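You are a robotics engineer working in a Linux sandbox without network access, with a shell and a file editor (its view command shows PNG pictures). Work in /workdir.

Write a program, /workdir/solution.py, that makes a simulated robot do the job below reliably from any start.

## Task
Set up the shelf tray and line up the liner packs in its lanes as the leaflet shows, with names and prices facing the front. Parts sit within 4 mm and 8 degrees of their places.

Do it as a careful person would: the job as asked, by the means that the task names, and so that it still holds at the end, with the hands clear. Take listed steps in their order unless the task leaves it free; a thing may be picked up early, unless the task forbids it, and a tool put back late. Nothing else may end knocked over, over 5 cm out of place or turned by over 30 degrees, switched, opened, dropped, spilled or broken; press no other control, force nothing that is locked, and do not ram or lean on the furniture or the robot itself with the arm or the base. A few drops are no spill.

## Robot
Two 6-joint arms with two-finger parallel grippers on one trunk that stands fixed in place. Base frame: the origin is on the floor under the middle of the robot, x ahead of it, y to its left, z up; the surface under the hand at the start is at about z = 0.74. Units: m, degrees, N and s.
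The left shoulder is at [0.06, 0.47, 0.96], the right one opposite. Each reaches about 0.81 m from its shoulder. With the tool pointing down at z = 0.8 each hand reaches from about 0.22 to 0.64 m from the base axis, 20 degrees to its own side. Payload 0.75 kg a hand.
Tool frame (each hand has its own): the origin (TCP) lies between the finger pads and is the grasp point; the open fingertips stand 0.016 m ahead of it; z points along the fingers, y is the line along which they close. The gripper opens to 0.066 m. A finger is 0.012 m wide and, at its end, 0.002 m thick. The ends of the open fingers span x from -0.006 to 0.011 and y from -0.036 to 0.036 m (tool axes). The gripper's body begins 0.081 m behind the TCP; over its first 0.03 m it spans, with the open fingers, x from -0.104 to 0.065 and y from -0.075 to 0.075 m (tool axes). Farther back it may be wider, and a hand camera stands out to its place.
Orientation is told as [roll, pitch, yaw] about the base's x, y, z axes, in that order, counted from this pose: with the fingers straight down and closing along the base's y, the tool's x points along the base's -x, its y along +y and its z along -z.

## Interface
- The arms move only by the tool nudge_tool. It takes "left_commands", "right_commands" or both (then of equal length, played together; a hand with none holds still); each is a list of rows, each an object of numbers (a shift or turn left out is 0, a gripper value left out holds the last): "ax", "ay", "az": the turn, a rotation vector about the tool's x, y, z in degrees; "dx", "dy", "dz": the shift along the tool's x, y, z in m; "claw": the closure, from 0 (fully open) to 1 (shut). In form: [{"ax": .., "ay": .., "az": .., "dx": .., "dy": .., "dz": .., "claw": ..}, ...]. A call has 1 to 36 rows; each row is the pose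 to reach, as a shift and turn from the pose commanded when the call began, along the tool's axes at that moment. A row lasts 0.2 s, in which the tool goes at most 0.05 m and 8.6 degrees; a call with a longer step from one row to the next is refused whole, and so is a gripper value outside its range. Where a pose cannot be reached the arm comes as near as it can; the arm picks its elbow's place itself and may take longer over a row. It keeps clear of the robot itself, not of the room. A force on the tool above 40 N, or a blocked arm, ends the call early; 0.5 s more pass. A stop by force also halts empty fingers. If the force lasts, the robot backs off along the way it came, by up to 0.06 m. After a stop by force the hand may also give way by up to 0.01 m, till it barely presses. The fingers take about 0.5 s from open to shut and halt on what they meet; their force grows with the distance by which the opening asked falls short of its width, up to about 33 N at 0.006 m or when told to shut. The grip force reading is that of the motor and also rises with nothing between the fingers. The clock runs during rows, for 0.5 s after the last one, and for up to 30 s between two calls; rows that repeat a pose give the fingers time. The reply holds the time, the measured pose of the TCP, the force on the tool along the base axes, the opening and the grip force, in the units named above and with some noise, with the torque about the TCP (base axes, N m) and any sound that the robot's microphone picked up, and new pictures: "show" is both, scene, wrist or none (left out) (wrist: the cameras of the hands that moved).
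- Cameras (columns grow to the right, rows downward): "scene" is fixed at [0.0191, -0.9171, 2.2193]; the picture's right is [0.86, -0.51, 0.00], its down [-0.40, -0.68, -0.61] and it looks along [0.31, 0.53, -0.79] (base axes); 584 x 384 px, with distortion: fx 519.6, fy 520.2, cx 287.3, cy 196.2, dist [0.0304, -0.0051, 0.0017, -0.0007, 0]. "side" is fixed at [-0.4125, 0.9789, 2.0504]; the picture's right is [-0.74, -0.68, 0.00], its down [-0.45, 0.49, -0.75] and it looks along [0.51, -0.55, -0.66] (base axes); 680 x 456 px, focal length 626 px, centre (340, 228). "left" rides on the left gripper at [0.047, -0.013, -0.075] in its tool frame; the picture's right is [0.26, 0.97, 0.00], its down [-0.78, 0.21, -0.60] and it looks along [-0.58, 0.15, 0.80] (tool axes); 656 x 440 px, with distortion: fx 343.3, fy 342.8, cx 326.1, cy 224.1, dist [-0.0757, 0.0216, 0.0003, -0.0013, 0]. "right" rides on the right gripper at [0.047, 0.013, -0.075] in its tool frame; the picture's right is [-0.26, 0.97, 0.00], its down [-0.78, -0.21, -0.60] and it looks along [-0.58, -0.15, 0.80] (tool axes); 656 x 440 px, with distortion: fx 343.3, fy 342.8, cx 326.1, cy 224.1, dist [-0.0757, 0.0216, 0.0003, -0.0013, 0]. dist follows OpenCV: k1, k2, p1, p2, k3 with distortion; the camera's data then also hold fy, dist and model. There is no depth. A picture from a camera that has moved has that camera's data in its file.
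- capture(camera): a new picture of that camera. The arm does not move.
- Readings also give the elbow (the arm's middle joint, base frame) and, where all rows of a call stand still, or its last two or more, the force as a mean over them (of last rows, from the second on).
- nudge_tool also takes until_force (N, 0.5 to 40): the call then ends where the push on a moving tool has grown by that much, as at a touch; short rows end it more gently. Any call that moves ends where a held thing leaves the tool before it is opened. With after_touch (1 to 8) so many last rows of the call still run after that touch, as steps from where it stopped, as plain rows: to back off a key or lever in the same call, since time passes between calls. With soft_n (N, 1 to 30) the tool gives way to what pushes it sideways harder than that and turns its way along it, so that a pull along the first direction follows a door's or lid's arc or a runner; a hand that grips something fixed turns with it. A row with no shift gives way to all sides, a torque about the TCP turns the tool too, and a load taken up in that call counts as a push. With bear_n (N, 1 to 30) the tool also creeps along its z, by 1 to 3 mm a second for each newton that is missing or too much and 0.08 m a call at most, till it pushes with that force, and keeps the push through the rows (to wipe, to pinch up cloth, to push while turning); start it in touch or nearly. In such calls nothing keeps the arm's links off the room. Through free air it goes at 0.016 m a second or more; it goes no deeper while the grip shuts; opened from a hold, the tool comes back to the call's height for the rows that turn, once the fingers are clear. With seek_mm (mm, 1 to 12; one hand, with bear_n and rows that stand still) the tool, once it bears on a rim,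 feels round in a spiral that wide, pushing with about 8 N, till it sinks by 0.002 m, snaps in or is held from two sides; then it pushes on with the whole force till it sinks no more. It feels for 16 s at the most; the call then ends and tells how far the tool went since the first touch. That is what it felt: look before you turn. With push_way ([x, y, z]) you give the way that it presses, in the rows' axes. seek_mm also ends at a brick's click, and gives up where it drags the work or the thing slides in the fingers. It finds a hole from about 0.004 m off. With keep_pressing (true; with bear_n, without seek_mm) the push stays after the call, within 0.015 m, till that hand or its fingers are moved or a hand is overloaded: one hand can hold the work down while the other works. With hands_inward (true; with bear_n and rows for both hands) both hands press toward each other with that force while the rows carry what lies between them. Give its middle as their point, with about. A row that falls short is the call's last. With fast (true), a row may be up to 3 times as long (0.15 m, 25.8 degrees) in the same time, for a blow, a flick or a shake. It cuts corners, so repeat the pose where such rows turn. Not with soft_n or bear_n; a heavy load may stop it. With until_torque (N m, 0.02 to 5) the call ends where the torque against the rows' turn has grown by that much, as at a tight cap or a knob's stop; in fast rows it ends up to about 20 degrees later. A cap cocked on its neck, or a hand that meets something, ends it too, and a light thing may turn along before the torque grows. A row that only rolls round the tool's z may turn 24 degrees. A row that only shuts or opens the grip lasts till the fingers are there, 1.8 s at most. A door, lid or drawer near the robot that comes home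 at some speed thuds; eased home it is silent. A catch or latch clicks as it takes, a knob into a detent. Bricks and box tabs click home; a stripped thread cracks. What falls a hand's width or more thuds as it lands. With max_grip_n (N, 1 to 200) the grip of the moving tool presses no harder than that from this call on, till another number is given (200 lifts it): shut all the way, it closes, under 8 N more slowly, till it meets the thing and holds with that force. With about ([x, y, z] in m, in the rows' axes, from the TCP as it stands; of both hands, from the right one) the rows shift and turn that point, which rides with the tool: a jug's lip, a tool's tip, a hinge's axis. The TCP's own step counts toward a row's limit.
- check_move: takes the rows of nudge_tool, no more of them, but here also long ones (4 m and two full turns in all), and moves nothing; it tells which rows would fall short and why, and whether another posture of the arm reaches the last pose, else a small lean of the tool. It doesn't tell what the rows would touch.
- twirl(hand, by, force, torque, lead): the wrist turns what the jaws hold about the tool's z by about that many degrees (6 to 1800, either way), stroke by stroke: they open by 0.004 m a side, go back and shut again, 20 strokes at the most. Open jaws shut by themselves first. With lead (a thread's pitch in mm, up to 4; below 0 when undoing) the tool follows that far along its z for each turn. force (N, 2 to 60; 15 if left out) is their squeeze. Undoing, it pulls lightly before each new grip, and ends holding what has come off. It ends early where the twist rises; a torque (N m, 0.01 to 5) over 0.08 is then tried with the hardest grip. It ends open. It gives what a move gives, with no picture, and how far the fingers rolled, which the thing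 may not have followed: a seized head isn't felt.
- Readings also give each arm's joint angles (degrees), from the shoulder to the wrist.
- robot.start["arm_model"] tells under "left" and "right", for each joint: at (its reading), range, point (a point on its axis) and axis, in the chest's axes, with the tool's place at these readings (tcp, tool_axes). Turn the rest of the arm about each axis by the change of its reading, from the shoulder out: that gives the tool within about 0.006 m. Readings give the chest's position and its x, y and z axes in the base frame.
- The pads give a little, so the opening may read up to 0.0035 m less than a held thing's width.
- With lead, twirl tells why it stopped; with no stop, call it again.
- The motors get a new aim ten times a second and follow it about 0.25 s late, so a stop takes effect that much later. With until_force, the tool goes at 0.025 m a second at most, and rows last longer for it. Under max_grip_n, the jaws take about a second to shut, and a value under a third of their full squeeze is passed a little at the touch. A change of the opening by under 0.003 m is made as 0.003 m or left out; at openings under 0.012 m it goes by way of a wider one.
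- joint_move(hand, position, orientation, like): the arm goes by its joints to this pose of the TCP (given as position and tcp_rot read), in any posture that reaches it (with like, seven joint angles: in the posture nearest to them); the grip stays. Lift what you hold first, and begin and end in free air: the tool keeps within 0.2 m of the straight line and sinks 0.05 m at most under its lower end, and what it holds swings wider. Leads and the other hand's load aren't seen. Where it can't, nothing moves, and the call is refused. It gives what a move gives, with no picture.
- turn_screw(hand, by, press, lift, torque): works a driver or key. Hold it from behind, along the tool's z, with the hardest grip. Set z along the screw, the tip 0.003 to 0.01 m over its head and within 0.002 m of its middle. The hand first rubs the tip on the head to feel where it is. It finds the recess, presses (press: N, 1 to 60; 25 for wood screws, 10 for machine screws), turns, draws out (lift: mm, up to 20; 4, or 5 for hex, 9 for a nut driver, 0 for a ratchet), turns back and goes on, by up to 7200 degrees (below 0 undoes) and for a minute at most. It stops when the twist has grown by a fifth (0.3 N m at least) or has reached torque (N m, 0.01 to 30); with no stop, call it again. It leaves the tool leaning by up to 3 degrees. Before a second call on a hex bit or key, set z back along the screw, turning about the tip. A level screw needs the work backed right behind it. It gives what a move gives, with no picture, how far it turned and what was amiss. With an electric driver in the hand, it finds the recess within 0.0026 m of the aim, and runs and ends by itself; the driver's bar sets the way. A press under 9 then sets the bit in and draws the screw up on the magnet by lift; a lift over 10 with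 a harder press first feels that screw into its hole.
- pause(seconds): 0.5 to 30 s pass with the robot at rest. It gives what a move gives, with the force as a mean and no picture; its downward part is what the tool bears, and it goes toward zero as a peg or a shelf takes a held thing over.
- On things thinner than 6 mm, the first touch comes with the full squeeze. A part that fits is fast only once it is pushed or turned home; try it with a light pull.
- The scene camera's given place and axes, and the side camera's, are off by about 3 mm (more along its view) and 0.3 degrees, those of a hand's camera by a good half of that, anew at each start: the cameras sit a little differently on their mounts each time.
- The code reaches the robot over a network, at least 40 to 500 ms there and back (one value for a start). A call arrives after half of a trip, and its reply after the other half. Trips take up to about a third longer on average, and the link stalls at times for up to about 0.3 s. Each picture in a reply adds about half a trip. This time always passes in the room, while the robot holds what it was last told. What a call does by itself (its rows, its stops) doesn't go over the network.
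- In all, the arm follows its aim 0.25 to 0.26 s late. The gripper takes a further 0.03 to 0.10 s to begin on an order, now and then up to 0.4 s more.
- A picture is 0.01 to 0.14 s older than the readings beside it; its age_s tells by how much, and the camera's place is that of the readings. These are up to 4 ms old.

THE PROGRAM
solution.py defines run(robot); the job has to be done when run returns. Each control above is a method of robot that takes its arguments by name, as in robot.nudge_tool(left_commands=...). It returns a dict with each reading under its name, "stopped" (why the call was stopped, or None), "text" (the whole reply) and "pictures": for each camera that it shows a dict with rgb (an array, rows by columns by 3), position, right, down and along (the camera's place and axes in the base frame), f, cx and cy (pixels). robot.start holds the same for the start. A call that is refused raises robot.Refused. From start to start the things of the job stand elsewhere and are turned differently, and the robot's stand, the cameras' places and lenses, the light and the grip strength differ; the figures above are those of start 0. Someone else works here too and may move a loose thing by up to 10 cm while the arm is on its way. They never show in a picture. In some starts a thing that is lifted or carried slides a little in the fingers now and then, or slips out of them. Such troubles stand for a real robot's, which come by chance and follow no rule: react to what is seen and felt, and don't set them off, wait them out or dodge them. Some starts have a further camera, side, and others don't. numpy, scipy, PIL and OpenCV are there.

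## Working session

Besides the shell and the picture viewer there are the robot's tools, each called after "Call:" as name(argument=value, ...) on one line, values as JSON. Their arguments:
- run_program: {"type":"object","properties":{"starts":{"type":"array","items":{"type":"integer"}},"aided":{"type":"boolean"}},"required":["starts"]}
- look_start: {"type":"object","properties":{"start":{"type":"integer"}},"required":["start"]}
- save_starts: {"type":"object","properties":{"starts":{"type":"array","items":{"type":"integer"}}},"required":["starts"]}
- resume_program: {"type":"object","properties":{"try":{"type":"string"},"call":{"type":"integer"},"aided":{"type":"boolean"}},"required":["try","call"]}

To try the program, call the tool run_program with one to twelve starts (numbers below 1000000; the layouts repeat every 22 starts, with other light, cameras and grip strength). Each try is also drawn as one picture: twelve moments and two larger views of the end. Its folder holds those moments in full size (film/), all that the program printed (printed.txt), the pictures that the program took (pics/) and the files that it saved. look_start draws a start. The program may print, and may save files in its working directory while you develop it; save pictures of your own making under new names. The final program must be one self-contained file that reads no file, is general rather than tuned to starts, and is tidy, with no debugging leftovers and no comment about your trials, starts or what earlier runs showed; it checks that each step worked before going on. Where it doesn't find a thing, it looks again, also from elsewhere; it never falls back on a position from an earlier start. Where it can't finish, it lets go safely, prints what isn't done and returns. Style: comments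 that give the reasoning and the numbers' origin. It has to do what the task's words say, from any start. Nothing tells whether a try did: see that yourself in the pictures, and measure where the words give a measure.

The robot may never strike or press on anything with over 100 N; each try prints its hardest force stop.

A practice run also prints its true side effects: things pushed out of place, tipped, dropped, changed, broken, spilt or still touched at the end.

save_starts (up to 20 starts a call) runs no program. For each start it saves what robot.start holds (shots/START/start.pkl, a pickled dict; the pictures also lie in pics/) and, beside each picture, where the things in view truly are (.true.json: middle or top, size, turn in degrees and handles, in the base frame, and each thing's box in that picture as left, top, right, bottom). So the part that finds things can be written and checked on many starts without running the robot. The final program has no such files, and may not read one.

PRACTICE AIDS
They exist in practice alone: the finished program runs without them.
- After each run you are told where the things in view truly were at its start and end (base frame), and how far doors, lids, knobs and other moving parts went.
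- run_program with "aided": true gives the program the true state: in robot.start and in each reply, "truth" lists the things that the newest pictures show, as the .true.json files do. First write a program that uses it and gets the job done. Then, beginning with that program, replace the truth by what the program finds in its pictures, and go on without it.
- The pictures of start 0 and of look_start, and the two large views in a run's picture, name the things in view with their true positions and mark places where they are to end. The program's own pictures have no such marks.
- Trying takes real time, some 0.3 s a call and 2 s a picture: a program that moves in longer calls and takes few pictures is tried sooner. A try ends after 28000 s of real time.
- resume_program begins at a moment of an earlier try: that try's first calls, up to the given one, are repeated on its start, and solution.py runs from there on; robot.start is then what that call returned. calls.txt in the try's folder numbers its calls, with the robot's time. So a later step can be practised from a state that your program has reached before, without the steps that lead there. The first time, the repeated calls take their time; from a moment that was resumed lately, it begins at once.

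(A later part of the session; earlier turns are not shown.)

Call:
run_program(starts=[154,155,156,157,158,159,160,161,162,163,164,165])

```text
start 154: the program ran to its end; ended at 2020 s after 877 calls; force stops 0; side effects: none; picture: runs/057_start154/film.png
truly, at the start (base frame, m): lane divider middle [0.588, -0.11, 0.769], turned -90.0 degrees; lane divider middle [0.588, -0.16, 0.769], turned -90.0 degrees; lane divider middle [0.588, -0.21, 0.769], turned -90.0 degrees; tall back plate middle [0.588, -0.264, 0.783], turned 0.0 degrees; low front fence middle [0.588, -0.32, 0.767], turned 0.0 degrees; plain liner pack middle [0.641, 0.423, 0.778], turned -109.0 degrees; plain liner pack middle [0.658, 0.215, 0.778], turned -86.0 degrees; plain liner pack middle [0.553, 0.32, 0.778], turned -90.0 degrees; plain liner pack middle [0.434, 0.328, 0.778], turned 33.0 degrees; price ticket middle [0.418, -0.26, 0.766], turned -90.0 degrees; rose liner pack middle [0.658, 0.32, 0.778], turned -96.0 degrees; rose liner pack middle [0.553, 0.425, 0.778], turned -92.0 degrees; rose liner pack middle [0.553, 0.215, 0.778], turned -91.0 degrees; rose liner pack middle [0.448, 0.215, 0.778], turned -96.0 degrees; price ticket middle [0.418, -0.15, 0.766], turned -90.0 degrees; shelf tray middle [0.55, 0.05, 0.757], turned -90.0 degrees
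truly, at the end (base frame, m): lane divider middle [0.557, 0.05, 0.775], turned -90.0 degrees; lane divider middle [0.557, 0.137, 0.775], turned -90.0 degrees; lane divider middle [0.557, -0.039, 0.775], turned -90.0 degrees; tall back plate middle [0.687, 0.05, 0.789], turned 90.0 degrees; low front fence middle [0.43, 0.049, 0.773], turned 90.0 degrees; plain liner pack middle [0.528, 0.093, 0.784], turned -89.0 degrees; plain liner pack middle [0.47, 0.091, 0.784], turned -89.0 degrees; plain liner pack middle [0.648, 0.095, 0.784], turned -90.0 degrees; plain liner pack middle [0.586, 0.094, 0.784], turned -90.0 degrees; price ticket middle [0.414, 0.092, 0.772], turned -90.0 degrees; rose liner pack middle [0.471, 0.005, 0.784], turned -91.0 degrees; rose liner pack middle [0.53, 0.005, 0.784], turned -90.0 degrees; rose liner pack middle [0.645, 0.005, 0.784], turned -89.0 degrees; rose liner pack middle [0.589, 0.006, 0.784], turned -90.0 degrees; price ticket middle [0.414, 0.005, 0.772], turned -90.0 degrees; security tag middle [0.248, -0.64, 0.75], turned -110.0 degrees
All parts are in their places.

start 155: the program ran to its end; ended at 1902 s after 836 calls; force stops 0; side effects: none; picture: runs/057_start155/film.png
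truly, at the start (base frame, m): lane divider middle [0.588, -0.16, 0.769], turned -90.0 degrees; lane divider middle [0.588, -0.21, 0.769], turned -90.0 degrees; lane divider middle [0.588, -0.26, 0.769], turned -90.0 degrees; tall back plate middle [0.588, -0.313, 0.783], turned 0.0 degrees; low front fence middle [0.588, -0.37, 0.767], turned 0.0 degrees; plain liner pack middle [0.656, 0.391, 0.778], turned 136.0 degrees; plain liner pack middle [0.658, 0.165, 0.778], turned -86.0 degrees; plain liner pack middle [0.561, 0.28, 0.778], turned 83.0 degrees; plain liner pack middle [0.448, 0.27, 0.778], turned -93.0 degrees; price ticket middle [0.418, -0.31, 0.766], turned -90.0 degrees; rose liner pack middle [0.658, 0.27, 0.778], turned -96.0 degrees; rose liner pack middle [0.569, 0.384, 0.778], turned 87.0 degrees; rose liner pack middle [0.553, 0.165, 0.778], turned -91.0 degrees; rose liner pack middle [0.448, 0.165, 0.778], turned -96.0 degrees; price ticket middle [0.418, -0.2, 0.766], turned -90.0 degrees; shelf tray middle [0.55, 0.0, 0.757], turned -90.0 degrees
truly, at the end (base frame, m): lane divider middle [0.558, 0.088, 0.775], turned -90.0 degrees; lane divider middle [0.557, 0.0, 0.775], turned -90.0 degrees; lane divider middle [0.557, -0.088, 0.775], turned -90.0 degrees; tall back plate middle [0.686, 0.0, 0.789], turned 90.0 degrees; low front fence middle [0.429, -0.001, 0.773], turned 90.0 degrees; plain liner pack middle [0.527, 0.045, 0.784], turned -89.0 degrees; plain liner pack middle [0.471, 0.045, 0.784], turned -89.0 degrees; plain liner pack middle [0.586, 0.043, 0.784], turned -90.0 degrees; plain liner pack middle [0.646, 0.043, 0.784], turned -90.0 degrees; price ticket middle [0.414, 0.045, 0.772], turned -90.0 degrees; rose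 liner pack middle [0.469, -0.045, 0.784], turned -90.0 degrees; rose liner pack middle [0.586, -0.045, 0.784], turned -90.0 degrees; rose liner pack middle [0.645, -0.046, 0.784], turned -90.0 degrees; rose liner pack middle [0.529, -0.045, 0.784], turned -90.0 degrees; price ticket middle [0.413, -0.044, 0.772], turned -90.0 degrees; security tag middle [0.248, -0.69, 0.75], turned -110.0 degrees
All parts are in their places.

start 156: the program ran to its end; ended at 1909 s after 839 calls; force stops 0; side effects: none; picture: runs/057_start156/film.png
truly, at the start (base frame, m): lane divider middle [0.588, -0.16, 0.769], turned -90.0 degrees; lane divider middle [0.588, -0.21, 0.769], turned -90.0 degrees; lane divider middle [0.588, -0.26, 0.769], turned -90.0 degrees; tall back plate middle [0.588, -0.313, 0.783], turned 0.0 degrees; low front fence middle [0.588, -0.37, 0.767], turned 0.0 degrees; plain liner pack middle [0.658, 0.375, 0.778], turned -86.0 degrees; plain liner pack middle [0.666, 0.16, 0.778], turned -168.0 degrees; plain liner pack middle [0.557, 0.26, 0.778], turned 127.0 degrees; plain liner pack middle [0.461, 0.273, 0.778], turned -119.0 degrees; price ticket middle [0.418, -0.31, 0.766], turned -90.0 degrees; rose liner pack middle [0.658, 0.27, 0.778], turned -96.0 degrees; rose liner pack middle [0.57, 0.392, 0.778], turned 134.0 degrees; rose liner pack middle [0.553, 0.165, 0.778], turned -91.0 degrees; rose liner pack middle [0.448, 0.165, 0.778], turned -96.0 degrees; price ticket middle [0.418, -0.2, 0.766], turned -90.0 degrees; shelf tray middle [0.55, 0.0, 0.757], turned -90.0 degrees
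truly, at the end (base frame, m): lane divider middle [0.557, 0.09, 0.775], turned -90.0 degrees; lane divider middle [0.557, 0.001, 0.775], turned -90.0 degrees; lane divider middle [0.557, -0.087, 0.775], turned -90.0 degrees; tall back plate middle [0.686, 0.002, 0.789], turned 90.0 degrees; low front fence middle [0.429, -0.001, 0.773], turned 90.0 degrees; plain liner pack middle [0.527, 0.043, 0.784], turned -89.0 degrees; plain liner pack middle [0.47, 0.042, 0.784], turned -89.0 degrees; plain liner pack middle [0.586, 0.045, 0.784], turned -89.0 degrees; plain liner pack middle [0.645, 0.044, 0.784], turned -89.0 degrees; price ticket middle [0.413, 0.044, 0.772], turned -90.0 degrees; rose liner pack middle [0.472, -0.043, 0.784], turned -89.0 degrees; rose liner pack middle [0.528, -0.045, 0.784], turned -89.0 degrees; rose liner pack middle [0.587, -0.045, 0.784], turned -89.0 degrees; rose liner pack middle [0.647, -0.042, 0.784], turned -90.0 degrees; price ticket middle [0.414, -0.044, 0.772], turned -90.0 degrees; security tag middle [0.248, -0.69, 0.75], turned -110.0 degrees
All parts are in their places.

start 157: the program ran to its end; ended at 2469 s after 915 calls; force stops 0; side effects: none; picture: runs/057_start157/film.png
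truly, at the start (base frame, m): lane divider middle [0.588, -0.16, 0.769], turned -90.0 degrees; lane divider middle [0.588, -0.21, 0.769], turned -90.0 degrees; lane divider middle [0.588, -0.26, 0.769], turned -90.0 degrees; tall back plate middle [0.588, -0.314, 0.783], turned 0.0 degrees; low front fence middle [0.588, -0.37, 0.767], turned 0.0 degrees; plain liner pack middle [0.658, 0.375, 0.778], turned -86.0 degrees; plain liner pack middle [0.658, 0.165, 0.778], turned -86.0 degrees; plain liner pack middle [0.553, 0.27, 0.778], turned -90.0 degrees; plain liner pack middle [0.448, 0.27, 0.778], turned -93.0 degrees; price ticket middle [0.418, -0.31, 0.766], turned -90.0 degrees; rose liner pack middle [0.658, 0.27, 0.778], turned -96.0 degrees; rose liner pack middle [0.553, 0.375, 0.778], turned -92.0 degrees; rose liner pack middle [0.552, 0.145, 0.778], turned 173.0 degrees; rose liner pack middle [0.448, 0.165, 0.778], turned -96.0 degrees; price ticket middle [0.418, -0.2, 0.766], turned -90.0 degrees; shelf tray middle [0.55, 0.0, 0.757], turned -90.0 degrees
truly, at the end (base frame, m): lane divider middle [0.558, 0.088, 0.775], turned -90.0 degrees; lane divider middle [0.559, 0.0, 0.775], turned -90.0 degrees; lane divider middle [0.558, -0.088, 0.775], turned -90.0 degrees; tall back plate middle [0.687, 0.001, 0.789], turned 90.0 degrees; low front fence middle [0.43, -0.001, 0.773], turned 90.0 degrees; plain liner pack middle [0.529, 0.043, 0.784], turned -89.0 degrees; plain liner pack middle [0.47, 0.044, 0.784], turned -90.0 degrees; plain liner pack middle [0.589, 0.043, 0.784], turned -89.0 degrees; plain liner pack middle [0.647, 0.042, 0.784], turned -89.0 degrees; price ticket middle [0.414, 0.045, 0.772], turned -90.0 degrees;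 rose liner pack middle [0.53, -0.045, 0.784], turned -90.0 degrees; rose liner pack middle [0.587, -0.045, 0.784], turned -89.0 degrees; rose liner pack middle [0.47, -0.043, 0.784], turned -90.0 degrees; rose liner pack middle [0.645, -0.043, 0.784], turned -90.0 degrees; price ticket middle [0.415, -0.045, 0.772], turned -90.0 degrees; security tag middle [0.248, -0.69, 0.75], turned -110.0 degrees
All parts are in their places.

start 158: the program ran to its end; ended at 1874 s after 782 calls; force stops 0; side effects: none; picture: runs/057_start158/film.png
truly, at the start (base frame, m): lane divider middle [0.588, -0.11, 0.769], turned -90.0 degrees; lane divider middle [0.588, -0.16, 0.769], turned -90.0 degrees; lane divider middle [0.588, -0.21, 0.769], turned -90.0 degrees; tall back plate middle [0.588, -0.264, 0.783], turned 0.0 degrees; low front fence middle [0.588, -0.32, 0.767], turned 0.0 degrees; plain liner pack middle [0.658, 0.425, 0.778], turned -86.0 degrees; plain liner pack middle [0.632, 0.226, 0.778], turned -176.0 degrees; plain liner pack middle [0.568, 0.319, 0.778], turned -156.0 degrees; plain liner pack middle [0.434, 0.328, 0.778], turned -120.0 degrees; price ticket middle [0.418, -0.26, 0.766], turned -90.0 degrees; rose liner pack middle [0.658, 0.32, 0.778], turned -96.0 degrees; rose liner pack middle [0.542, 0.444, 0.778], turned -37.0 degrees; rose liner pack middle [0.553, 0.215, 0.778], turned -91.0 degrees; rose liner pack middle [0.448, 0.215, 0.778], turned -96.0 degrees; price ticket middle [0.418, -0.15, 0.766], turned -90.0 degrees; shelf tray middle [0.55, 0.05, 0.757], turned -90.0 degrees
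truly, at the end (base frame, m): lane divider middle [0.557, 0.138, 0.775], turned -90.0 degrees; lane divider middle [0.558, 0.05, 0.775], turned -90.0 degrees; lane divider middle [0.558, -0.038, 0.775], turned -90.0 degrees; tall back plate middle [0.687, 0.05, 0.789], turned 90.0 degrees; low front fence middle [0.43, 0.049, 0.773], turned 90.0 degrees; plain liner pack middle [0.469, 0.093, 0.784], turned -89.0 degrees; plain liner pack middle [0.528, 0.095, 0.784], turned -89.0 degrees; plain liner pack middle [0.587, 0.094, 0.784], turned -89.0 degrees; plain liner pack middle [0.645, 0.093, 0.784], turned -89.0 degrees; price ticket middle [0.415, 0.093, 0.772], turned -90.0 degrees; rose liner pack middle [0.471, 0.005, 0.784], turned -89.0 degrees; rose liner pack middle [0.586, 0.005, 0.784], turned -89.0 degrees; rose liner pack middle [0.645, 0.006, 0.784], turned -89.0 degrees; rose liner pack middle [0.528, 0.004, 0.784], turned -89.0 degrees; price ticket middle [0.414, 0.005, 0.772], turned -90.0 degrees; security tag middle [0.248, -0.64, 0.75], turned -110.0 degrees
All parts are in their places.

start 159: the program ran to its end; ended at 2066 s after 790 calls; force stops 0; side effects: none; picture: runs/057_start159/film.png
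truly, at the start (base frame, m): lane divider middle [0.588, -0.11, 0.769], turned -90.0 degrees; lane divider middle [0.588, -0.16, 0.769], turned -90.0 degrees; lane divider middle [0.588, -0.21, 0.769], turned -90.0 degrees; tall back plate middle [0.588, -0.264, 0.783], turned 0.0 degrees; low front fence middle [0.588, -0.32, 0.767], turned 0.0 degrees; plain liner pack middle [0.658, 0.425, 0.778], turned -86.0 degrees; plain liner pack middle [0.64, 0.22, 0.778], turned 49.0 degrees; plain liner pack middle [0.553, 0.329, 0.778], turned -44.0 degrees; plain liner pack middle [0.448, 0.32, 0.778], turned -93.0 degrees; price ticket middle [0.418, -0.26, 0.766], turned -90.0 degrees; rose liner pack middle [0.675, 0.312, 0.778], turned -169.0 degrees; rose liner pack middle [0.553, 0.425, 0.778], turned -92.0 degrees; rose liner pack middle [0.553, 0.215, 0.778], turned -91.0 degrees; rose liner pack middle [0.448, 0.215, 0.778], turned -96.0 degrees; price ticket middle [0.418, -0.15, 0.766], turned -90.0 degrees; shelf tray middle [0.55, 0.05, 0.757], turned -90.0 degrees
truly, at the end (base frame, m): lane divider middle [0.554, 0.049, 0.775], turned -90.0 degrees; lane divider middle [0.555, -0.039, 0.775], turned -90.0 degrees; lane divider middle [0.556, 0.137, 0.775], turned -90.0 degrees; tall back plate middle [0.684, 0.048, 0.789], turned 90.0 degrees; low front fence middle [0.427, 0.049, 0.773], turned 90.0 degrees; plain liner pack middle [0.525, 0.092, 0.784], turned -90.0 degrees; plain liner pack middle [0.467, 0.092, 0.784], turned -89.0 degrees; plain liner pack middle [0.584, 0.092, 0.784], turned -89.0 degrees; plain liner pack middle [0.642, 0.094, 0.784], turned -89.0 degrees; price ticket middle [0.412, 0.093, 0.772], turned -90.0 degrees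; rose liner pack middle [0.466, 0.007, 0.784], turned -90.0 degrees; rose liner pack middle [0.583, 0.004, 0.784], turned -90.0 degrees; rose liner pack middle [0.525, 0.005, 0.784], turned -90.0 degrees; rose liner pack middle [0.642, 0.003, 0.784], turned -90.0 degrees; price ticket middle [0.411, 0.006, 0.772], turned -90.0 degrees; security tag middle [0.248, -0.64, 0.75], turned -110.0 degrees
All parts are in their places.

start 160: the program ran to its end; ended at 1899 s after 792 calls; force stops 0; side effects: none; picture: runs/057_start160/film.png
truly, at the start (base frame, m): lane divider middle [0.588, -0.11, 0.769], turned -90.0 degrees; lane divider middle [0.588, -0.16, 0.769], turned -90.0 degrees; lane divider middle [0.588, -0.21, 0.769], turned -90.0 degrees; tall back plate middle [0.588, -0.264, 0.783], turned 0.0 degrees; low front fence middle [0.588, -0.32, 0.767], turned 0.0 degrees; plain liner pack middle [0.658, 0.425, 0.778], turned -86.0 degrees; plain liner pack middle [0.658, 0.215, 0.778], turned -86.0 degrees; plain liner pack middle [0.553, 0.32, 0.778], turned -90.0 degrees; plain liner pack middle [0.448, 0.32, 0.778], turned -93.0 degrees; price ticket middle [0.418, -0.26, 0.766], turned -90.0 degrees; rose liner pack middle [0.658, 0.32, 0.778], turned -96.0 degrees; rose liner pack middle [0.553, 0.425, 0.778], turned -92.0 degrees; rose liner pack middle [0.572, 0.226, 0.778], turned -149.0 degrees; rose liner pack middle [0.448, 0.215, 0.778], turned -96.0 degrees; price ticket middle [0.418, -0.15, 0.766], turned -90.0 degrees; shelf tray middle [0.55, 0.05, 0.757], turned -90.0 degrees
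truly, at the end (base frame, m): lane divider middle [0.556, 0.05, 0.775], turned -90.0 degrees; lane divider middle [0.556, -0.038, 0.775], turned -90.0 degrees; lane divider middle [0.557, 0.137, 0.775], turned -90.0 degrees; tall back plate middle [0.685, 0.049, 0.789], turned 90.0 degrees; low front fence middle [0.428, 0.049, 0.773], turned 90.0 degrees; plain liner pack middle [0.526, 0.093, 0.784], turned -90.0 degrees; plain liner pack middle [0.468, 0.094, 0.784], turned -90.0 degrees; plain liner pack middle [0.585, 0.093, 0.784], turned -90.0 degrees; plain liner pack middle [0.644, 0.093, 0.784], turned -90.0 degrees; price ticket middle [0.413, 0.094, 0.772], turned -90.0 degrees; rose liner pack middle [0.467, 0.005, 0.784], turned -90.0 degrees; rose liner pack middle [0.585, 0.005, 0.784], turned -90.0 degrees; rose liner pack middle [0.525, 0.005, 0.784], turned -90.0 degrees; rose liner pack middle [0.644, 0.005, 0.784], turned -90.0 degrees; price ticket middle [0.412, 0.006, 0.772], turned -90.0 degrees; security tag middle [0.248, -0.64, 0.75], turned -110.0 degrees
All parts are in their places.

start 161: the program ran to its end; ended at 1860 s after 782 calls; force stops 0; side effects: none; picture: runs/057_start161/film.png
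truly, at the start (base frame, m): lane divider middle [0.588, -0.11, 0.769], turned -90.0 degrees; lane divider middle [0.588, -0.16, 0.769], turned -90.0 degrees; lane divider middle [0.588, -0.21, 0.769], turned -90.0 degrees; tall back plate middle [0.588, -0.264, 0.783], turned 0.0 degrees; low front fence middle [0.588, -0.32, 0.767], turned 0.0 degrees; plain liner pack middle [0.658, 0.425, 0.778], turned -86.0 degrees; plain liner pack middle [0.645, 0.198, 0.778], turned 9.0 degrees; plain liner pack middle [0.553, 0.32, 0.778], turned -90.0 degrees; plain liner pack middle [0.448, 0.32, 0.778], turned -93.0 degrees; price ticket middle [0.418, -0.26, 0.766], turned -90.0 degrees; rose liner pack middle [0.658, 0.32, 0.778], turned -96.0 degrees; rose liner pack middle [0.55, 0.444, 0.778], turned 5.0 degrees; rose liner pack middle [0.553, 0.215, 0.778], turned -91.0 degrees; rose liner pack middle [0.448, 0.215, 0.778], turned -96.0 degrees; price ticket middle [0.418, -0.15, 0.766], turned -90.0 degrees; security tag middle [0.248, -0.64, 0.75], turned -110.0 degrees
truly, at the end (base frame, m): lane divider middle [0.559, 0.05, 0.775], turned -90.0 degrees; lane divider middle [0.559, 0.138, 0.775], turned 90.0 degrees; lane divider middle [0.558, -0.038, 0.775], turned -90.0 degrees; tall back plate middle [0.688, 0.049, 0.789], turned 90.0 degrees; low front fence middle [0.431, 0.05, 0.773], turned 90.0 degrees; plain liner pack middle [0.472, 0.092, 0.784], turned -89.0 degrees; plain liner pack middle [0.531, 0.094, 0.784], turned -90.0 degrees; plain liner pack middle [0.588, 0.093, 0.784], turned -90.0 degrees; plain liner pack middle [0.647, 0.093, 0.784], turned -90.0 degrees; price ticket middle [0.416, 0.093, 0.772], turned -90.0 degrees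; rose liner pack middle [0.472, 0.006, 0.784], turned -90.0 degrees; rose liner pack middle [0.531, 0.006, 0.784], turned -90.0 degrees; rose liner pack middle [0.648, 0.006, 0.784], turned -90.0 degrees; rose liner pack middle [0.589, 0.004, 0.784], turned -90.0 degrees; price ticket middle [0.415, 0.007, 0.772], turned -90.0 degrees; security tag middle [0.248, -0.64, 0.75], turned -110.0 degrees
All parts are in their places.

start 162: the program ran to its end; ended at 1999 s after 818 calls; force stops 0; side effects: none; picture: runs/057_start162/film.png
truly, at the start (base frame, m): lane divider middle [0.588, -0.11, 0.769], turned -90.0 degrees; lane divider middle [0.588, -0.16, 0.769], turned -90.0 degrees; lane divider middle [0.588, -0.21, 0.769], turned -90.0 degrees; tall back plate middle [0.588, -0.264, 0.783], turned 0.0 degrees; low front fence middle [0.588, -0.32, 0.767], turned 0.0 degrees; plain liner pack middle [0.657, 0.414, 0.778], turned -101.0 degrees; plain liner pack middle [0.658, 0.215, 0.778], turned -86.0 degrees; plain liner pack middle [0.54, 0.328, 0.778], turned 13.0 degrees; plain liner pack middle [0.448, 0.32, 0.778], turned -93.0 degrees; price ticket middle [0.418, -0.26, 0.766], turned -90.0 degrees; rose liner pack middle [0.658, 0.32, 0.778], turned -96.0 degrees; rose liner pack middle [0.553, 0.425, 0.778], turned -92.0 degrees; rose liner pack middle [0.553, 0.215, 0.778], turned -91.0 degrees; rose liner pack middle [0.448, 0.215, 0.778], turned -96.0 degrees; price ticket middle [0.418, -0.15, 0.766], turned -90.0 degrees; shelf tray middle [0.55, 0.05, 0.757], turned -90.0 degrees
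truly, at the end (base frame, m): lane divider middle [0.556, 0.049, 0.775], turned -90.0 degrees; lane divider middle [0.556, -0.039, 0.775], turned -90.0 degrees; lane divider middle [0.556, 0.137, 0.775], turned -90.0 degrees; tall back plate middle [0.685, 0.048, 0.789], turned 90.0 degrees; low front fence middle [0.425, 0.049, 0.773], turned 90.0 degrees; plain liner pack middle [0.526, 0.095, 0.784], turned -90.0 degrees; plain liner pack middle [0.466, 0.092, 0.784], turned -89.0 degrees; plain liner pack middle [0.644, 0.092, 0.784], turned -90.0 degrees; plain liner pack middle [0.585, 0.093, 0.784], turned -90.0 degrees; price ticket middle [0.418, -0.26, 0.766], turned -90.0 degrees; rose liner pack middle [0.467, 0.006, 0.784], turned -90.0 degrees; rose liner pack middle [0.526, 0.003, 0.784], turned -90.0 degrees; rose liner pack middle [0.643, 0.004, 0.784], turned -90.0 degrees; rose liner pack middle [0.585, 0.007, 0.784], turned -90.0 degrees; price ticket middle [0.418, -0.15, 0.766], turned -90.0 degrees; security tag middle [0.248, -0.64, 0.75], turned -110.0 degrees
Not finished: no plain ticket is to be seen.
Not in place: plain ticket, rose ticket.

start 163: the program ran to its end; ended at 1768 s after 764 calls; force stops 0; side effects: none; picture: runs/057_start163/film.png
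truly, at the start (base frame, m): lane divider middle [0.588, -0.11, 0.769], turned -90.0 degrees; lane divider middle [0.588, -0.16, 0.769], turned -90.0 degrees; lane divider middle [0.588, -0.21, 0.769], turned -90.0 degrees; tall back plate middle [0.588, -0.264, 0.783], turned 0.0 degrees; low front fence middle [0.588, -0.32, 0.767], turned 0.0 degrees; plain liner pack middle [0.658, 0.425, 0.778], turned -86.0 degrees; plain liner pack middle [0.633, 0.197, 0.778], turned -174.0 degrees; plain liner pack middle [0.553, 0.32, 0.778], turned -90.0 degrees; plain liner pack middle [0.448, 0.32, 0.778], turned -93.0 degrees; price ticket middle [0.418, -0.26, 0.766], turned -90.0 degrees; rose liner pack middle [0.647, 0.301, 0.778], turned -177.0 degrees; rose liner pack middle [0.553, 0.425, 0.778], turned -92.0 degrees; rose liner pack middle [0.553, 0.215, 0.778], turned -91.0 degrees; rose liner pack middle [0.448, 0.215, 0.778], turned -96.0 degrees; price ticket middle [0.418, -0.15, 0.766], turned -90.0 degrees; shelf tray middle [0.55, 0.05, 0.757], turned -90.0 degrees
truly, at the end (base frame, m): lane divider middle [0.557, -0.038, 0.775], turned -90.0 degrees; lane divider middle [0.556, 0.05, 0.775], turned -90.0 degrees; lane divider middle [0.557, 0.137, 0.775], turned -90.0 degrees; tall back plate middle [0.686, 0.049, 0.789], turned 90.0 degrees; low front fence middle [0.429, 0.049, 0.773], turned 90.0 degrees; plain liner pack middle [0.467, 0.093, 0.784], turned -90.0 degrees; plain liner pack middle [0.526, 0.094, 0.784], turned -89.0 degrees; plain liner pack middle [0.644, 0.094, 0.784], turned -89.0 degrees; plain liner pack middle [0.585, 0.095, 0.784], turned -90.0 degrees; price ticket middle [0.413, 0.094, 0.772], turned -90.0 degrees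; rose liner pack middle [0.469, 0.004, 0.784], turned -90.0 degrees; rose liner pack middle [0.529, 0.004, 0.784], turned -90.0 degrees; rose liner pack middle [0.585, 0.004, 0.784], turned -90.0 degrees; rose liner pack middle [0.645, 0.006, 0.784], turned -90.0 degrees; price ticket middle [0.413, 0.006, 0.772], turned -90.0 degrees; security tag middle [0.248, -0.64, 0.75], turned -110.0 degrees
All parts are in their places.

start 164: the program ran to its end; ended at 1987 s after 812 calls; force stops 0; side effects: none; picture: runs/057_start164/film.png
truly, at the start (base frame, m): lane divider middle [0.588, -0.11, 0.769], turned -90.0 degrees; lane divider middle [0.588, -0.16, 0.769], turned -90.0 degrees; lane divider middle [0.588, -0.21, 0.769], turned -90.0 degrees; tall back plate middle [0.588, -0.264, 0.783], turned 0.0 degrees; low front fence middle [0.588, -0.32, 0.767], turned 0.0 degrees; plain liner pack middle [0.658, 0.425, 0.778], turned -86.0 degrees; plain liner pack middle [0.658, 0.215, 0.778], turned -86.0 degrees; plain liner pack middle [0.562, 0.307, 0.778], turned -103.0 degrees; plain liner pack middle [0.432, 0.328, 0.778], turned -132.0 degrees; price ticket middle [0.418, -0.26, 0.766], turned -90.0 degrees; rose liner pack middle [0.658, 0.32, 0.778], turned -96.0 degrees; rose liner pack middle [0.553, 0.425, 0.778], turned -92.0 degrees; rose liner pack middle [0.553, 0.215, 0.778], turned -91.0 degrees; rose liner pack middle [0.466, 0.226, 0.778], turned 121.0 degrees; price ticket middle [0.418, -0.15, 0.766], turned -90.0 degrees; security tag middle [0.248, -0.64, 0.75], turned -110.0 degrees
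truly, at the end (base frame, m): lane divider middle [0.558, 0.05, 0.775], turned -90.0 degrees; lane divider middle [0.558, 0.138, 0.775], turned -90.0 degrees; lane divider middle [0.556, -0.038, 0.775], turned -90.0 degrees; tall back plate middle [0.686, 0.049, 0.789], turned 90.0 degrees; low front fence middle [0.429, 0.049, 0.773], turned 90.0 degrees; plain liner pack middle [0.527, 0.093, 0.784], turned -90.0 degrees; plain liner pack middle [0.469, 0.093, 0.784], turned -89.0 degrees; plain liner pack middle [0.646, 0.094, 0.784], turned -90.0 degrees; plain liner pack middle [0.586, 0.094, 0.784], turned -89.0 degrees; price ticket middle [0.414, 0.094, 0.772], turned -90.0 degrees; rose liner pack middle [0.47, 0.006, 0.784], turned -90.0 degrees; rose liner pack middle [0.646, 0.006, 0.784], turned -90.0 degrees; rose liner pack middle [0.586, 0.005, 0.784], turned -90.0 degrees; rose liner pack middle [0.528, 0.005, 0.784], turned -90.0 degrees; price ticket middle [0.413, 0.007, 0.772], turned -90.0 degrees; security tag middle [0.248, -0.64, 0.75], turned -110.0 degrees
All parts are in their places.

start 165: the program ran to its end; ended at 2193 s after 878 calls; force stops 0; side effects: none; picture: runs/057_start165/film.png
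truly, at the start (base frame, m): lane divider middle [0.588, -0.21, 0.769], turned -90.0 degrees; lane divider middle [0.588, -0.26, 0.769], turned -90.0 degrees; lane divider middle [0.588, -0.31, 0.769], turned -90.0 degrees; tall back plate middle [0.588, -0.364, 0.783], turned 0.0 degrees; low front fence middle [0.588, -0.42, 0.767], turned 0.0 degrees; plain liner pack middle [0.672, 0.338, 0.778], turned 36.0 degrees; plain liner pack middle [0.658, 0.115, 0.778], turned -86.0 degrees; plain liner pack middle [0.553, 0.22, 0.778], turned -90.0 degrees; plain liner pack middle [0.448, 0.22, 0.778], turned -93.0 degrees; price ticket middle [0.418, -0.36, 0.766], turned -90.0 degrees; rose liner pack middle [0.658, 0.22, 0.778], turned -96.0 degrees; rose liner pack middle [0.553, 0.325, 0.778], turned -92.0 degrees; rose liner pack middle [0.553, 0.115, 0.778], turned -91.0 degrees; rose liner pack middle [0.448, 0.115, 0.778], turned -96.0 degrees; price ticket middle [0.418, -0.25, 0.766], turned -90.0 degrees; shelf tray middle [0.55, -0.05, 0.757], turned -90.0 degrees
truly, at the end (base frame, m): lane divider middle [0.559, 0.039, 0.775], turned -90.0 degrees; lane divider middle [0.558, -0.139, 0.775], turned -90.0 degrees; lane divider middle [0.559, -0.05, 0.775], turned -90.0 degrees; tall back plate middle [0.687, -0.049, 0.789], turned 90.0 degrees; low front fence middle [0.43, -0.049, 0.773], turned 90.0 degrees; plain liner pack middle [0.53, -0.005, 0.784], turned -90.0 degrees; plain liner pack middle [0.47, -0.006, 0.784], turned -89.0 degrees; plain liner pack middle [0.646, -0.007, 0.784], turned -90.0 degrees; plain liner pack middle [0.588, -0.006, 0.784], turned -90.0 degrees; price ticket middle [0.415, -0.005, 0.772], turned -90.0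 degrees; rose liner pack middle [0.645, -0.093, 0.784], turned -90.0 degrees; rose liner pack middle [0.587, -0.093, 0.784], turned -90.0 degrees; rose liner pack middle [0.531, -0.092, 0.784], turned -90.0 degrees; rose liner pack middle [0.472, -0.095, 0.784], turned -90.0 degrees; price ticket middle [0.415, -0.092, 0.772], turned -90.0 degrees; security tag middle [0.248, -0.74, 0.75], turned -110.0 degrees
All parts are in their places.
```

```bash
cd /workdir && ls runs/057_start162 && ls runs/057_start162/pics | wc -l && cat dev/t120.py && cat dev/harness.py && cat dev/pics.py && cat dev/off.py && sed -n 1,12p runs/057_start162/calls.txt | cut -c1-200
```

```text
calls.txt
film
film.png
pics
printed.txt
solution.py
446
exec(open('/workdir/dev/off.py').read())
os.chdir('/tmp'); dev_run(None,main,replay=sys.argv[1],n=10**6,quiet=10**6)


# ================================================================ dev harness
import pickle, time, os, glob, traceback
np.set_printoptions(precision=1, suppress=True, linewidth=200)
def mmdeg(x): return np.r_[np.asarray(x)[:3]/MM,np.asarray(x)[3:]/DEG]
class EndOfLog(BaseException): pass
class Logged:
    """Wraps the robot: replays the first calls from a log, records the rest."""
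    def __init__(s, robot, replay=None, n=0):
        s.robot=robot; s.log=[]; s.old=[]; s.Refused=robot.Refused if robot else type('Refused',(Exception,),{})
        if replay:
            d=pickle.load(open(f'/workdir/runs/{replay}/log.pkl','rb')); s.start=s.thaw(d[0][2]); s.old=d[1:n+1]; s.log=[d[0]]
        else:
            s.start=robot.start; s.log=[('start',{},s.freeze(robot.start))]
        s.last=s.start
    def freeze(s,r):
        return dict(r,text=r.get('text','')[-700:] if r.get('stopped') or 'sound' in r.get('text','') else '',pictures={k:dict(p,rgb=cv2.imencode('.png',np.asarray(p['rgb']))[1]) for k,p in r.get('pictures',{}).items()})
    def thaw(s,r): return dict(r,pictures={k:dict(p,rgb=cv2.imdecode(p['rgb'],1)) for k,p in r['pictures'].items()})
    def __getattr__(s,name):
        def call(**kw):
            k=len(s.log)-1
            if k<len(s.old):
                n0,kw0,r=s.old[k]
                if n0!=name or set(kw0)!=set(kw) or any(len(kw0[a])!=len(kw[a]) for a in kw if a.endswith('commands')): print('REPLAY DIVERGES at',k+1,n0,name); raise EndOfLog
                s.log.append(s.old[k]); r=s.thaw(r); s.last=dict(s.last,**r); return r
            if s.robot is None: raise EndOfLog
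            r=getattr(s.robot,name)(**kw); s.log.append((name,kw,s.freeze(r))); s.last=dict(s.last,**r)
            if r.get('stopped'): say('!! stopped:',r['stopped'][:110])
            for line in r['text'].split('\n'):
                if 'sound' in line or 'short' in line or 'reach' in line: say('!!',line[:150])
            return r
        return call
DEV=dict(robot=None,quiet=0,draw=None)
def main(r): real_run(r)
real_run=globals().get('run')
def ncall(): return len(DEV['robot'].log)-1
def say(*a):
    if ncall()>=DEV['quiet']:
        if DEV.get('file'):
            with open('say.txt','a') as f: print(f'[{ncall()}]',*a,file=f)
        if not DEV.get('file') or str(a[0]).startswith(('FORGET','FREE HANDS after S','!!')): print(f'[{ncall()}]',*a,flush=True)
def brief(a):
    if isinstance(a,Arm): return a.name[0].upper()
    if isinstance(a,(Part,Place)): return a.kind+str(np.r_[a.world()[:3,3]/MM,yaw_of(a.world())].round().astype(int).tolist()).replace(' ','')
    return None
def spy(cls,name,after=None,before=None):
    f=getattr(cls,name)
    def g(self,*a,**k):
        if before: before(self,*a,**k)
        r=f(self,*a,**k)
        if after: after(r,self,*a,**k)
        return r
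    setattr(cls,name,g)
def truth_of(part):
    c=apply(part.world(),part.height/2*Z); T=[t for t in DEV['robot'].last.get('truth',[]) if part.kind.split()[-1] in t['name']]
    if not T: return ''
    t=min(T,key=lambda t:np.linalg.norm(t['centre']-c)); return f"true-est {(t['centre']-c)/MM} yaw {t['yaw']} tilt {t['tilt']}"
def fit_done(r,self,view,things,scene,frame,prior,least=.6):
    what=things[0].kind if isinstance(things[0],Part) else 'tray' if len(things)==1 else 'fingers'
    say(f'    fit {what} {"ok" if self.good else "BAD"} {self.share:.2f} n={self.count} moved',mmdeg(self.moved),'sd',mmdeg(np.sqrt(np.diag(self.covariance)))) if DEV.get('fits') or (not self.good and DEV.get('bad')) else None
    if DEV['draw'] and ncall()>=DEV['quiet']: DEV['draw'](view,self,what)
spy(Fit,'__init__',fit_done)
spy(Job,'locate_tray',lambda r,s: say('tray at',s.tray.T[:2,3]/MM,yaw_of(s.tray.T)))
spy(Job,'calibrate',lambda r,s,a: say('calibrated',a.name,a.errors[:6],a.errors[6:9]/MM,'mount',mmdeg(difference(camera_mount(a.side),a.mount))))
spy(Job,'survey',lambda r,s,*a,**k: say('survey ->',len(s.parts),'missing',s.missing()))
spy(Job,'drag_tray',lambda r,s,goal,*a,**k: say('tray off goal by',mmdeg(difference(goal,s.tray.T))))
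spy(Job,'measure',lambda r,s,v,arm,p: say('   measure',arm.name[0],r,brief(p),'held' if p.parent in[a.tool for a in s.arms] else '',truth_of(p)) if DEV.get('more') or not r else None)
def grip_text(G): return f'tip {apply(G,TIP)/MM} tilt {np.degrees(np.arctan2(G[0,2],-G[2,2])):.0f} lean {np.degrees(np.arcsin(G[2,1])):.0f} cam {G[2,0]:.1f}'
spy(Job,'grasp',before=lambda s,arm,p,G: say('grasp',brief(arm),brief(p),grip_text(G)),after=lambda r,s,arm,p,G: say('  picked',r,'gap',round(arm.gap/MM,1)) if DEV.get('more') or not r else None)
spy(Job,'put',before=lambda s,arm,p,g: say(' put at',(inv(s.tray.T)@g)[:3,3]/MM,grip_text(inv(p.T))))
spy(Job,'release',lambda r,s,arm,p,T: say('  released',brief(p),truth_of(p) if p in s.parts else 'LOST'))
def fill_done(r,s,pl):
    if ncall()>DEV.get('fill0',0): say('DONE',pl.kind,mmdeg(pl.offset(pl.part)),truth_rel(pl),'t',DEV['robot'].last['time'])
spy(Job,'fill',fill_done,lambda s,pl: DEV.update(fill0=ncall()))
spy(Arm,'line',lambda r,s,T,*a,**k: say('      line',s.name[0],'z %.0f'%((apply(T,TIP)[2]-MAT_TOP)/MM),'miss',s.miss(T,TIP)/MM,rotvec(s.tool.T[:3,:3]@T[:3,:3].T)/DEG,'F',DEV['robot'].last[s.name+'_force']) if DEV.get('lines') else None)
def dev_run(robot,main,replay=None,n=0,**opts):
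    DEV.update(opts); DEV['robot']=r=Logged(robot,replay,n); DEV['quiet']=opts.get('quiet',n); t0=time.process_time()
    try: main(r)
    except EndOfLog: print('end of log')
    except Exception: traceback.print_exc(file=__import__('sys').stdout)
    finally:
        print('calls',ncall(),'time',r.last['time'],'cpu',round(time.process_time()-t0))
        if robot: pickle.dump(r.log,open('log.pkl','wb')); pickle.dump(DEV.get('meas',[]),open('meas.pkl','wb'))
def save_cal(job): pickle.dump([(a.errors,a.doubt,a.mount) for a in job.arms]+[job.home],open('cal.pkl','wb'))
def save_fit(view,fit,what):
    im=(255*(np.clip(view.rgb[...,::-1],0,255)/255.)**0.7).astype('uint8').copy(); o=fit.outline
    T=fit.frame.T; fit.frame.T=fit.start@step(fit.moved)
    if len(o.thing):
        m=o.misfit() if hasattr(o,'edge') and len(o.edge)==len(o.thing) else None
        for i,p in enumerate(view.project(o.points())):
            c=(0,255,255) if m is None else ((0,255,0) if abs(m[i])<1.2 and o.clarity[i]>0.3 else (0,0,255))
            cv2.circle(im,tuple(np.round(p*16).astype(int)),14,c,-1,cv2.LINE_AA,4)
    fit.frame.T=T; cv2.putText(im,f'{what} {fit.share:.2f} {fit.count}',(5,40),0,.7,(0,255,255),2)
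    DEV['nfit']=DEV.get('nfit',0)+1; os.makedirs('fits',exist_ok=True); cv2.imwrite(f'fits/{ncall():04d}_{DEV["nfit"]:03d}_{what.replace(" ","")}.jpg',im)
ARM_STATE='errors doubt mount bias drag claw command command_known q gap'.split()
def checkpoint(job):
    if any(a.held for a in job.arms): return
    d=dict(arms=[{k:getattr(a,k) for k in ARM_STATE} for a in job.arms],tray=job.tray.T,mat=job.mat.world(),home=job.home,
           parts=[(p.kind,p.world(),p.parent is job.tray,p.shape is SHAPES[p.kind,True]) for p in job.parts],
           places=[job.parts.index(p.part) if p.part else None for p in job.places])
    os.makedirs('states',exist_ok=True); pickle.dump(d,open(f'states/{ncall()}.pkl','wb'))
def restore(r,run,n):
    """The job as it stood after call n of a try."""
    job=Job(r); d=pickle.load(open(f'/workdir/runs/{run}/states/{n}.pkl','rb'))
    r.log=pickle.load(open(f'/workdir/runs/{run}/log.pkl','rb'))[:n+1]
    for a,s in zip(job.arms,d['arms']): a.__dict__.update(s); a.tool.T=a.pose_at(a.q)
    job.tray.T,job.home=d['tray'],d['home']; job.mat.put(d['mat']); job.searched=True
    for kind,T,inside,standing in d['parts']:
        p=Part(kind,T,standing); p.put(T,job.tray if inside else None); job.parts.append(p)
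    for p,k in zip(job.places,d['places']): p.part=None if k is None else job.parts[k]
    return job
spy(Job,'prepare',lambda r,s: save_cal(s))
def inspected(r,s,places):
    for pl in places:
        if pl.part: say('INSPECT',pl.kind,pl.filled(),mmdeg(pl.offset(pl.part)),truth_rel(pl))
spy(Job,'inspect',inspected)
spy(Job,'free_hands',before=lambda s: say('FREE HANDS after '+repr(__import__('sys').exc_info()[1])))
spy(Job,'forget',before=lambda s,p: say('FORGET',brief(p),'held' if p in[a.held for a in s.arms] else ''))
def truth_rel(pl):
    # the true offset of the nearest thing of that kind from the place, in the tray's frame, from the newest pictures
    seen={};tray=None
    for n,kw,r in DEV['robot'].log[::-1]:
        if not r.get('pictures') or not r.get('truth'): continue
        tray=tray or next((t for t in r['truth'] if 'tray' in t['name']),None)
        if not tray: continue
        T=flat(*tray['centre'][:2],MAT_TOP,tray['yaw']+90)@pl.T; c=apply(T,KINDS[pl.kind][2]*MM/2*Z)
        for t in r['truth']:
            if pl.kind.split()[-1] in t['name'] and np.linalg.norm(t['centre']-c)<.02: return f"TRUE {(T[:3,:3].T@(t['centre']-c))/MM} yaw {t['yaw']} tilt {t['tilt']}"
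    return ''
for _n in ('fill','pull_tray','push_tray','prepare','inspect'): spy(Job,_n,lambda r,s,*a: checkpoint(s))
def snapshot(job):
    tag=lambda p: 'tray' if p.parent is job.tray else None if p.parent is None else [a.tool for a in job.arms].index(p.parent)
    return dict(arms=[{k:getattr(a,k) for k in ('errors','mount','q','gap')} for a in job.arms],tray=job.tray.T,mat=job.mat.world(),home=job.home,
                parts=[(p.kind,p.T,tag(p),p.shape is SHAPES[p.kind,True]) for p in job.parts],places=[job.parts.index(p.part) if p.part in job.parts else None for p in job.places])
def m0(s,v,arm,p=None): DEV.setdefault('meas',[]).append(dict(call=ncall(),arm=s.arms.index(arm),part=s.parts.index(p) if p in s.parts else None,before=snapshot(s),by=__import__('sys')._getframe(2).f_code.co_name))
def m1(r,s,v,arm,p=None): DEV['meas'][-1].update(ok=bool(r),tray=s.tray.T,T=p.world() if p else None)
spy(Job,'measure',m1,m0); spy(Job,'see_tray',m1,m0)

spy(Job,'push',before=lambda s,pl,arm,G: say('push',arm.name,mmdeg(pl.offset(pl.part)),grip_text(G)))
for _n in ('slide','coax'): spy(Job,_n,before=lambda s,p,g,arm,G,_n=_n: say(_n,arm.name,grip_text(G),[mmdeg(pl.offset(p)) for pl in s.places if pl.part is p]))
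def go_on(run,n):
    def main(r):
        job=restore(r,run,n)
        try:
            if not any(p.part for p in job.places): job.insist(job.pull_tray)
            if not job.places[12].part: job.complete(job.places[:-3]); job.insist(job.push_tray)
            job.complete(job.places)
        except Stuck as e: print('STUCK',e)
        job.free_hands()
        for a in job.arms: job.park(a)
        print([p.kind for p in job.places if not p.filled()])
    return main

def go_plates(run,n):
    def main(r):
        job=restore(r,run,n)
        if not any(p.part for p in job.places): job.insist(job.pull_tray)
        for pl in job.places[:3]: job.insist(job.fill,pl)
    return main
def graft(run,n,lost):
    """Goes on in another try of the same start with the calibration and places of this one."""
    def main(r):
        job=restore(r,run,n)
        for a in job.arms: a.read(r.robot.start); a.command,a.command_known,a.claw=a.q,False,0.01
        job.forget(min(job.parts,key=lambda p:np.linalg.norm(p.world()[:2,3]-lost)))
        try:
            for pl in job.places[:8]: job.insist(job.fill,pl)
        except Stuck as e: print('STUCK',e)
        job.free_hands()
    return main
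spy(Job,'coax',before=lambda s,p,g,arm,G: say('  coax',brief(p),p.rest(),'by',(g-p.world())[:2,3]/MM,truth_of(p)),after=lambda r,s,p,g,arm,G: say('  coaxed',brief(p),p in s.parts,truth_of(p)))
# pics.py RUN cols scale calls... -> v/a.png
import sys,pickle,cv2,numpy as np
sys.path.insert(0,'/workdir'); from mont import mont
log=pickle.load(open(f'/workdir/runs/{sys.argv[1]}/log.pkl','rb')); ims=[];L=[]
for k in map(int,sys.argv[4:]):
    for n,p in log[k][2]['pictures'].items():
        im=cv2.imdecode(p['rgb'],1)[...,::-1]; ims.append((255*(im/255.)**0.75).astype('uint8')); L.append(f'{k} {n}')
mont(ims,'/workdir/v/a.png',int(sys.argv[2]),float(sys.argv[3]),L)
# offline helper: exec src + harness
exec(open('/workdir/dev/vz.py').read())
exec(open('/workdir/dev/harness.py').read())
def load(run): return pickle.load(open(f'/workdir/runs/{run}/log.pkl','rb'))
def thaw(r): return Logged.thaw(None,r)
def calibrated(run):
    """A job after locate_tray and calibration, replayed."""
    r=Logged(None,run,10**6); DEV['robot']=r; DEV['quiet']=10**6
    job=Job(r); c=pickle.load(open('/workdir/dev/cal009.pkl' if run=='009_start0' else f'/workdir/runs/{run}/cal.pkl','rb'))
    job.tray.T=job.home=c[2]; job.mat.put(job.tray.T@shift(2*MM))
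    for a,x in zip(job.arms,c): a.errors,a.doubt,a.mount=x
    return job,r
def views(job,log,a,b):
    for k in range(a,min(b,len(log))):
        n,kw,r=log[k]
        for arm in job.arms:
            if arm.name+'_position' in r: arm.read(r)
        if n=='capture' and kw['camera'] in('left','right'):
            arm=job.arms[kw['camera']=='right']; p=thaw(r)['pictures'][arm.name]
            arm.read_pose(shift(*-arm.camera_shift)@camera_pose(p)@inv(camera_mount(arm.side)))
            yield k,arm,arm.view(p)
def true_plates(job):
    T=job.home
    L=[('divider',38,-160,0),('divider',38,-210,0),('divider',38,-260,0),('back plate',38,-313.5,0),('fence',38,-370,0),('rose ticket',-132,-200,-90),('plain ticket',-132,-310,-90)]
    return [Part(k,T@flat(x*MM,y*MM,0,a)) for k,x,y,a in L]
def commands(log):
    """(k, side, command rows in joints, q before, q after, reply)"""
    at={};q={}
    def rd(r,h,s): return solve(s,pose(Rotation.from_euler("xyz", r[h + "_tcp_rot"], degrees=True).as_matrix() @ DOWN,r[h+'_position']))
    for k,(n,kw,r) in enumerate(log):
        for h,s in (('left',1),('right',-1)):
            if h+'_position' not in r: continue
            new=rd(r,h,s)
            if n=='joint_move' and kw['hand']==h:
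                at[h]=pose(Rotation.from_euler("xyz", kw['orientation'], degrees=True).as_matrix() @ DOWN,kw['position'])
            if n=='nudge_tool' and h+'_commands' in kw:
                Ts=[at[h]@step(np.array([row.get(c,0) for c in ("dx", "dy", "dz", "ax", "ay", "az")])*(1,1,1,DEG,DEG,DEG)) for row in kw[h+'_commands']]
                yield k,s,np.array([solve(s,at[h])]+[solve(s,T) for T in Ts]),q[h],new,r
                at[h]=Ts[-1] if not r['stopped'] else chain(s,new)[2]
            q[h]=new
def jac(s,q):
    T=chain(s,q)[2];J=[]
    for e in np.eye(6):
        U=chain(s,q+1e-4*e)[2];J.append(np.r_[U[:3,3]-T[:3,3],rotvec(U[:3,:3]@T[:3,:3].T)]/(1e-4*DEG))
    return np.array(J).T
def plot(x,y,c=None,title='',W=400,H=300):
    im=np.full((H,W,3),255,'uint8');x=np.asarray(x,float);y=np.asarray(y,float)
    if not len(x): return im
    lo=np.array([x.min(),y.min()]);hi=np.array([x.max(),y.max()])+1e-9
    P=lambda a,b:(int(30+(a-lo[0])/(hi[0]-lo[0])*(W-40)),int(H-20-(b-lo[1])/(hi[1]-lo[1])*(H-45)))
    cv2.line(im,P(lo[0],0),P(hi[0],0),(200,200,200));cv2.line(im,P(0,lo[1]),P(0,hi[1]),(200,200,200))
    pal=[(255,0,0),(0,0,255),(0,160,0),(0,160,255),(200,0,200),(0,0,0)]
    for i in range(len(x)): cv2.circle(im,P(x[i],y[i]),2,pal[int(c[i])%6 if c is not None else 0],-1)
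    cv2.putText(im,f'x {lo[0]:.2f}..{hi[0]:.2f}  y {lo[1]:.2f}..{hi[1]:.2f}',(30,H-4),0,.45,(0,0,0));cv2.putText(im,title,(60,14),0,.5,(0,0,0))
    return im
def torques(s,q,r):
    h='left' if s>0 else 'right'; J=jac(s,q); T=chain(s,q)[2]
    Jw=J[:3]+np.cross(J[3:].T,-HAND*T[:3,2]).T
    return np.r_[(Jw.T@r[h+'_force'])[:3],(J[3:].T@r[h+'_torque'])[3:]]
def at(run,n,state=None):
    """job restored from a checkpoint, arms at their readings of call n; returns job, log"""
    r=Logged(None,run,0); DEV['robot']=r; DEV['quiet']=10**6
    job=restore(r,run,state or n); log=load(run)
    return job,log
def view_at(job,log,n):
    k=max(k for k in range(n) if 'left_position' in log[k][2]); job.arms[0].read(log[k][2])
    return next(views(job,log,n,n+1))[1:]
def meas(run): return pickle.load(open(f'/workdir/runs/{run}/meas.pkl','rb'))
def rebuild(log,m):
    """(job, arm, view, part) just before a logged measurement"""
    r=Logged.__new__(Logged); r.robot=None; r.log=log[:m['call']+1]; r.old=[]; r.Refused=Exception; r.start=r.last=thaw(log[0][2]); DEV['robot']=r; DEV['quiet']=10**6
    job=Job(r); d=m['before']
    for a,s in zip(job.arms,d['arms']): a.__dict__.update(s); a.tool.T=a.pose_at(a.q)
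    job.tray.T,job.home=d['tray'],d['home']; job.mat.put(d['mat'])
    for kind,T,tag,standing in d['parts']:
        p=Part(kind,T,standing); p.parent=job.tray if tag=='tray' else None if tag is None else job.arms[tag].tool; job.parts.append(p)
        if tag in (0,1): job.arms[tag].held=p
    for p,k in zip(job.places,d['places']): p.part=None if k is None else job.parts[k]
    arm=job.arms[m['arm']]; k=max(k for k in range(m['call']+1) if log[k][0]=='capture' and log[k][1]['camera']==arm.name)
    job.truth=log[k][2]['truth']
    return job,arm,arm.view(thaw(log[k][2])['pictures'][arm.name]),None if m['part'] is None else job.parts[m['part']]
def true_of(job,part):
    c=apply(part.world(),part.height/2*Z); T=[t for t in job.truth if part.kind.split()[-1] in t['name']]
    return min(T,key=lambda t:np.linalg.norm(t['centre']-c)) if T else None
def true_tray(job): return next((t for t in job.truth if 'tray' in t['name']),None)
1 2.0 s joint_move
2 3.8 s joint_move
3 3.9 s capture
4 5.2 s capture
5 11.1 s nudge_tool
6 11.2 s capture
7 17.7 s nudge_tool
8 17.8 s capture
9 23.9 s nudge_tool
10 24.0 s capture
11 27.1 s nudge_tool
12 27.2 s capture
```

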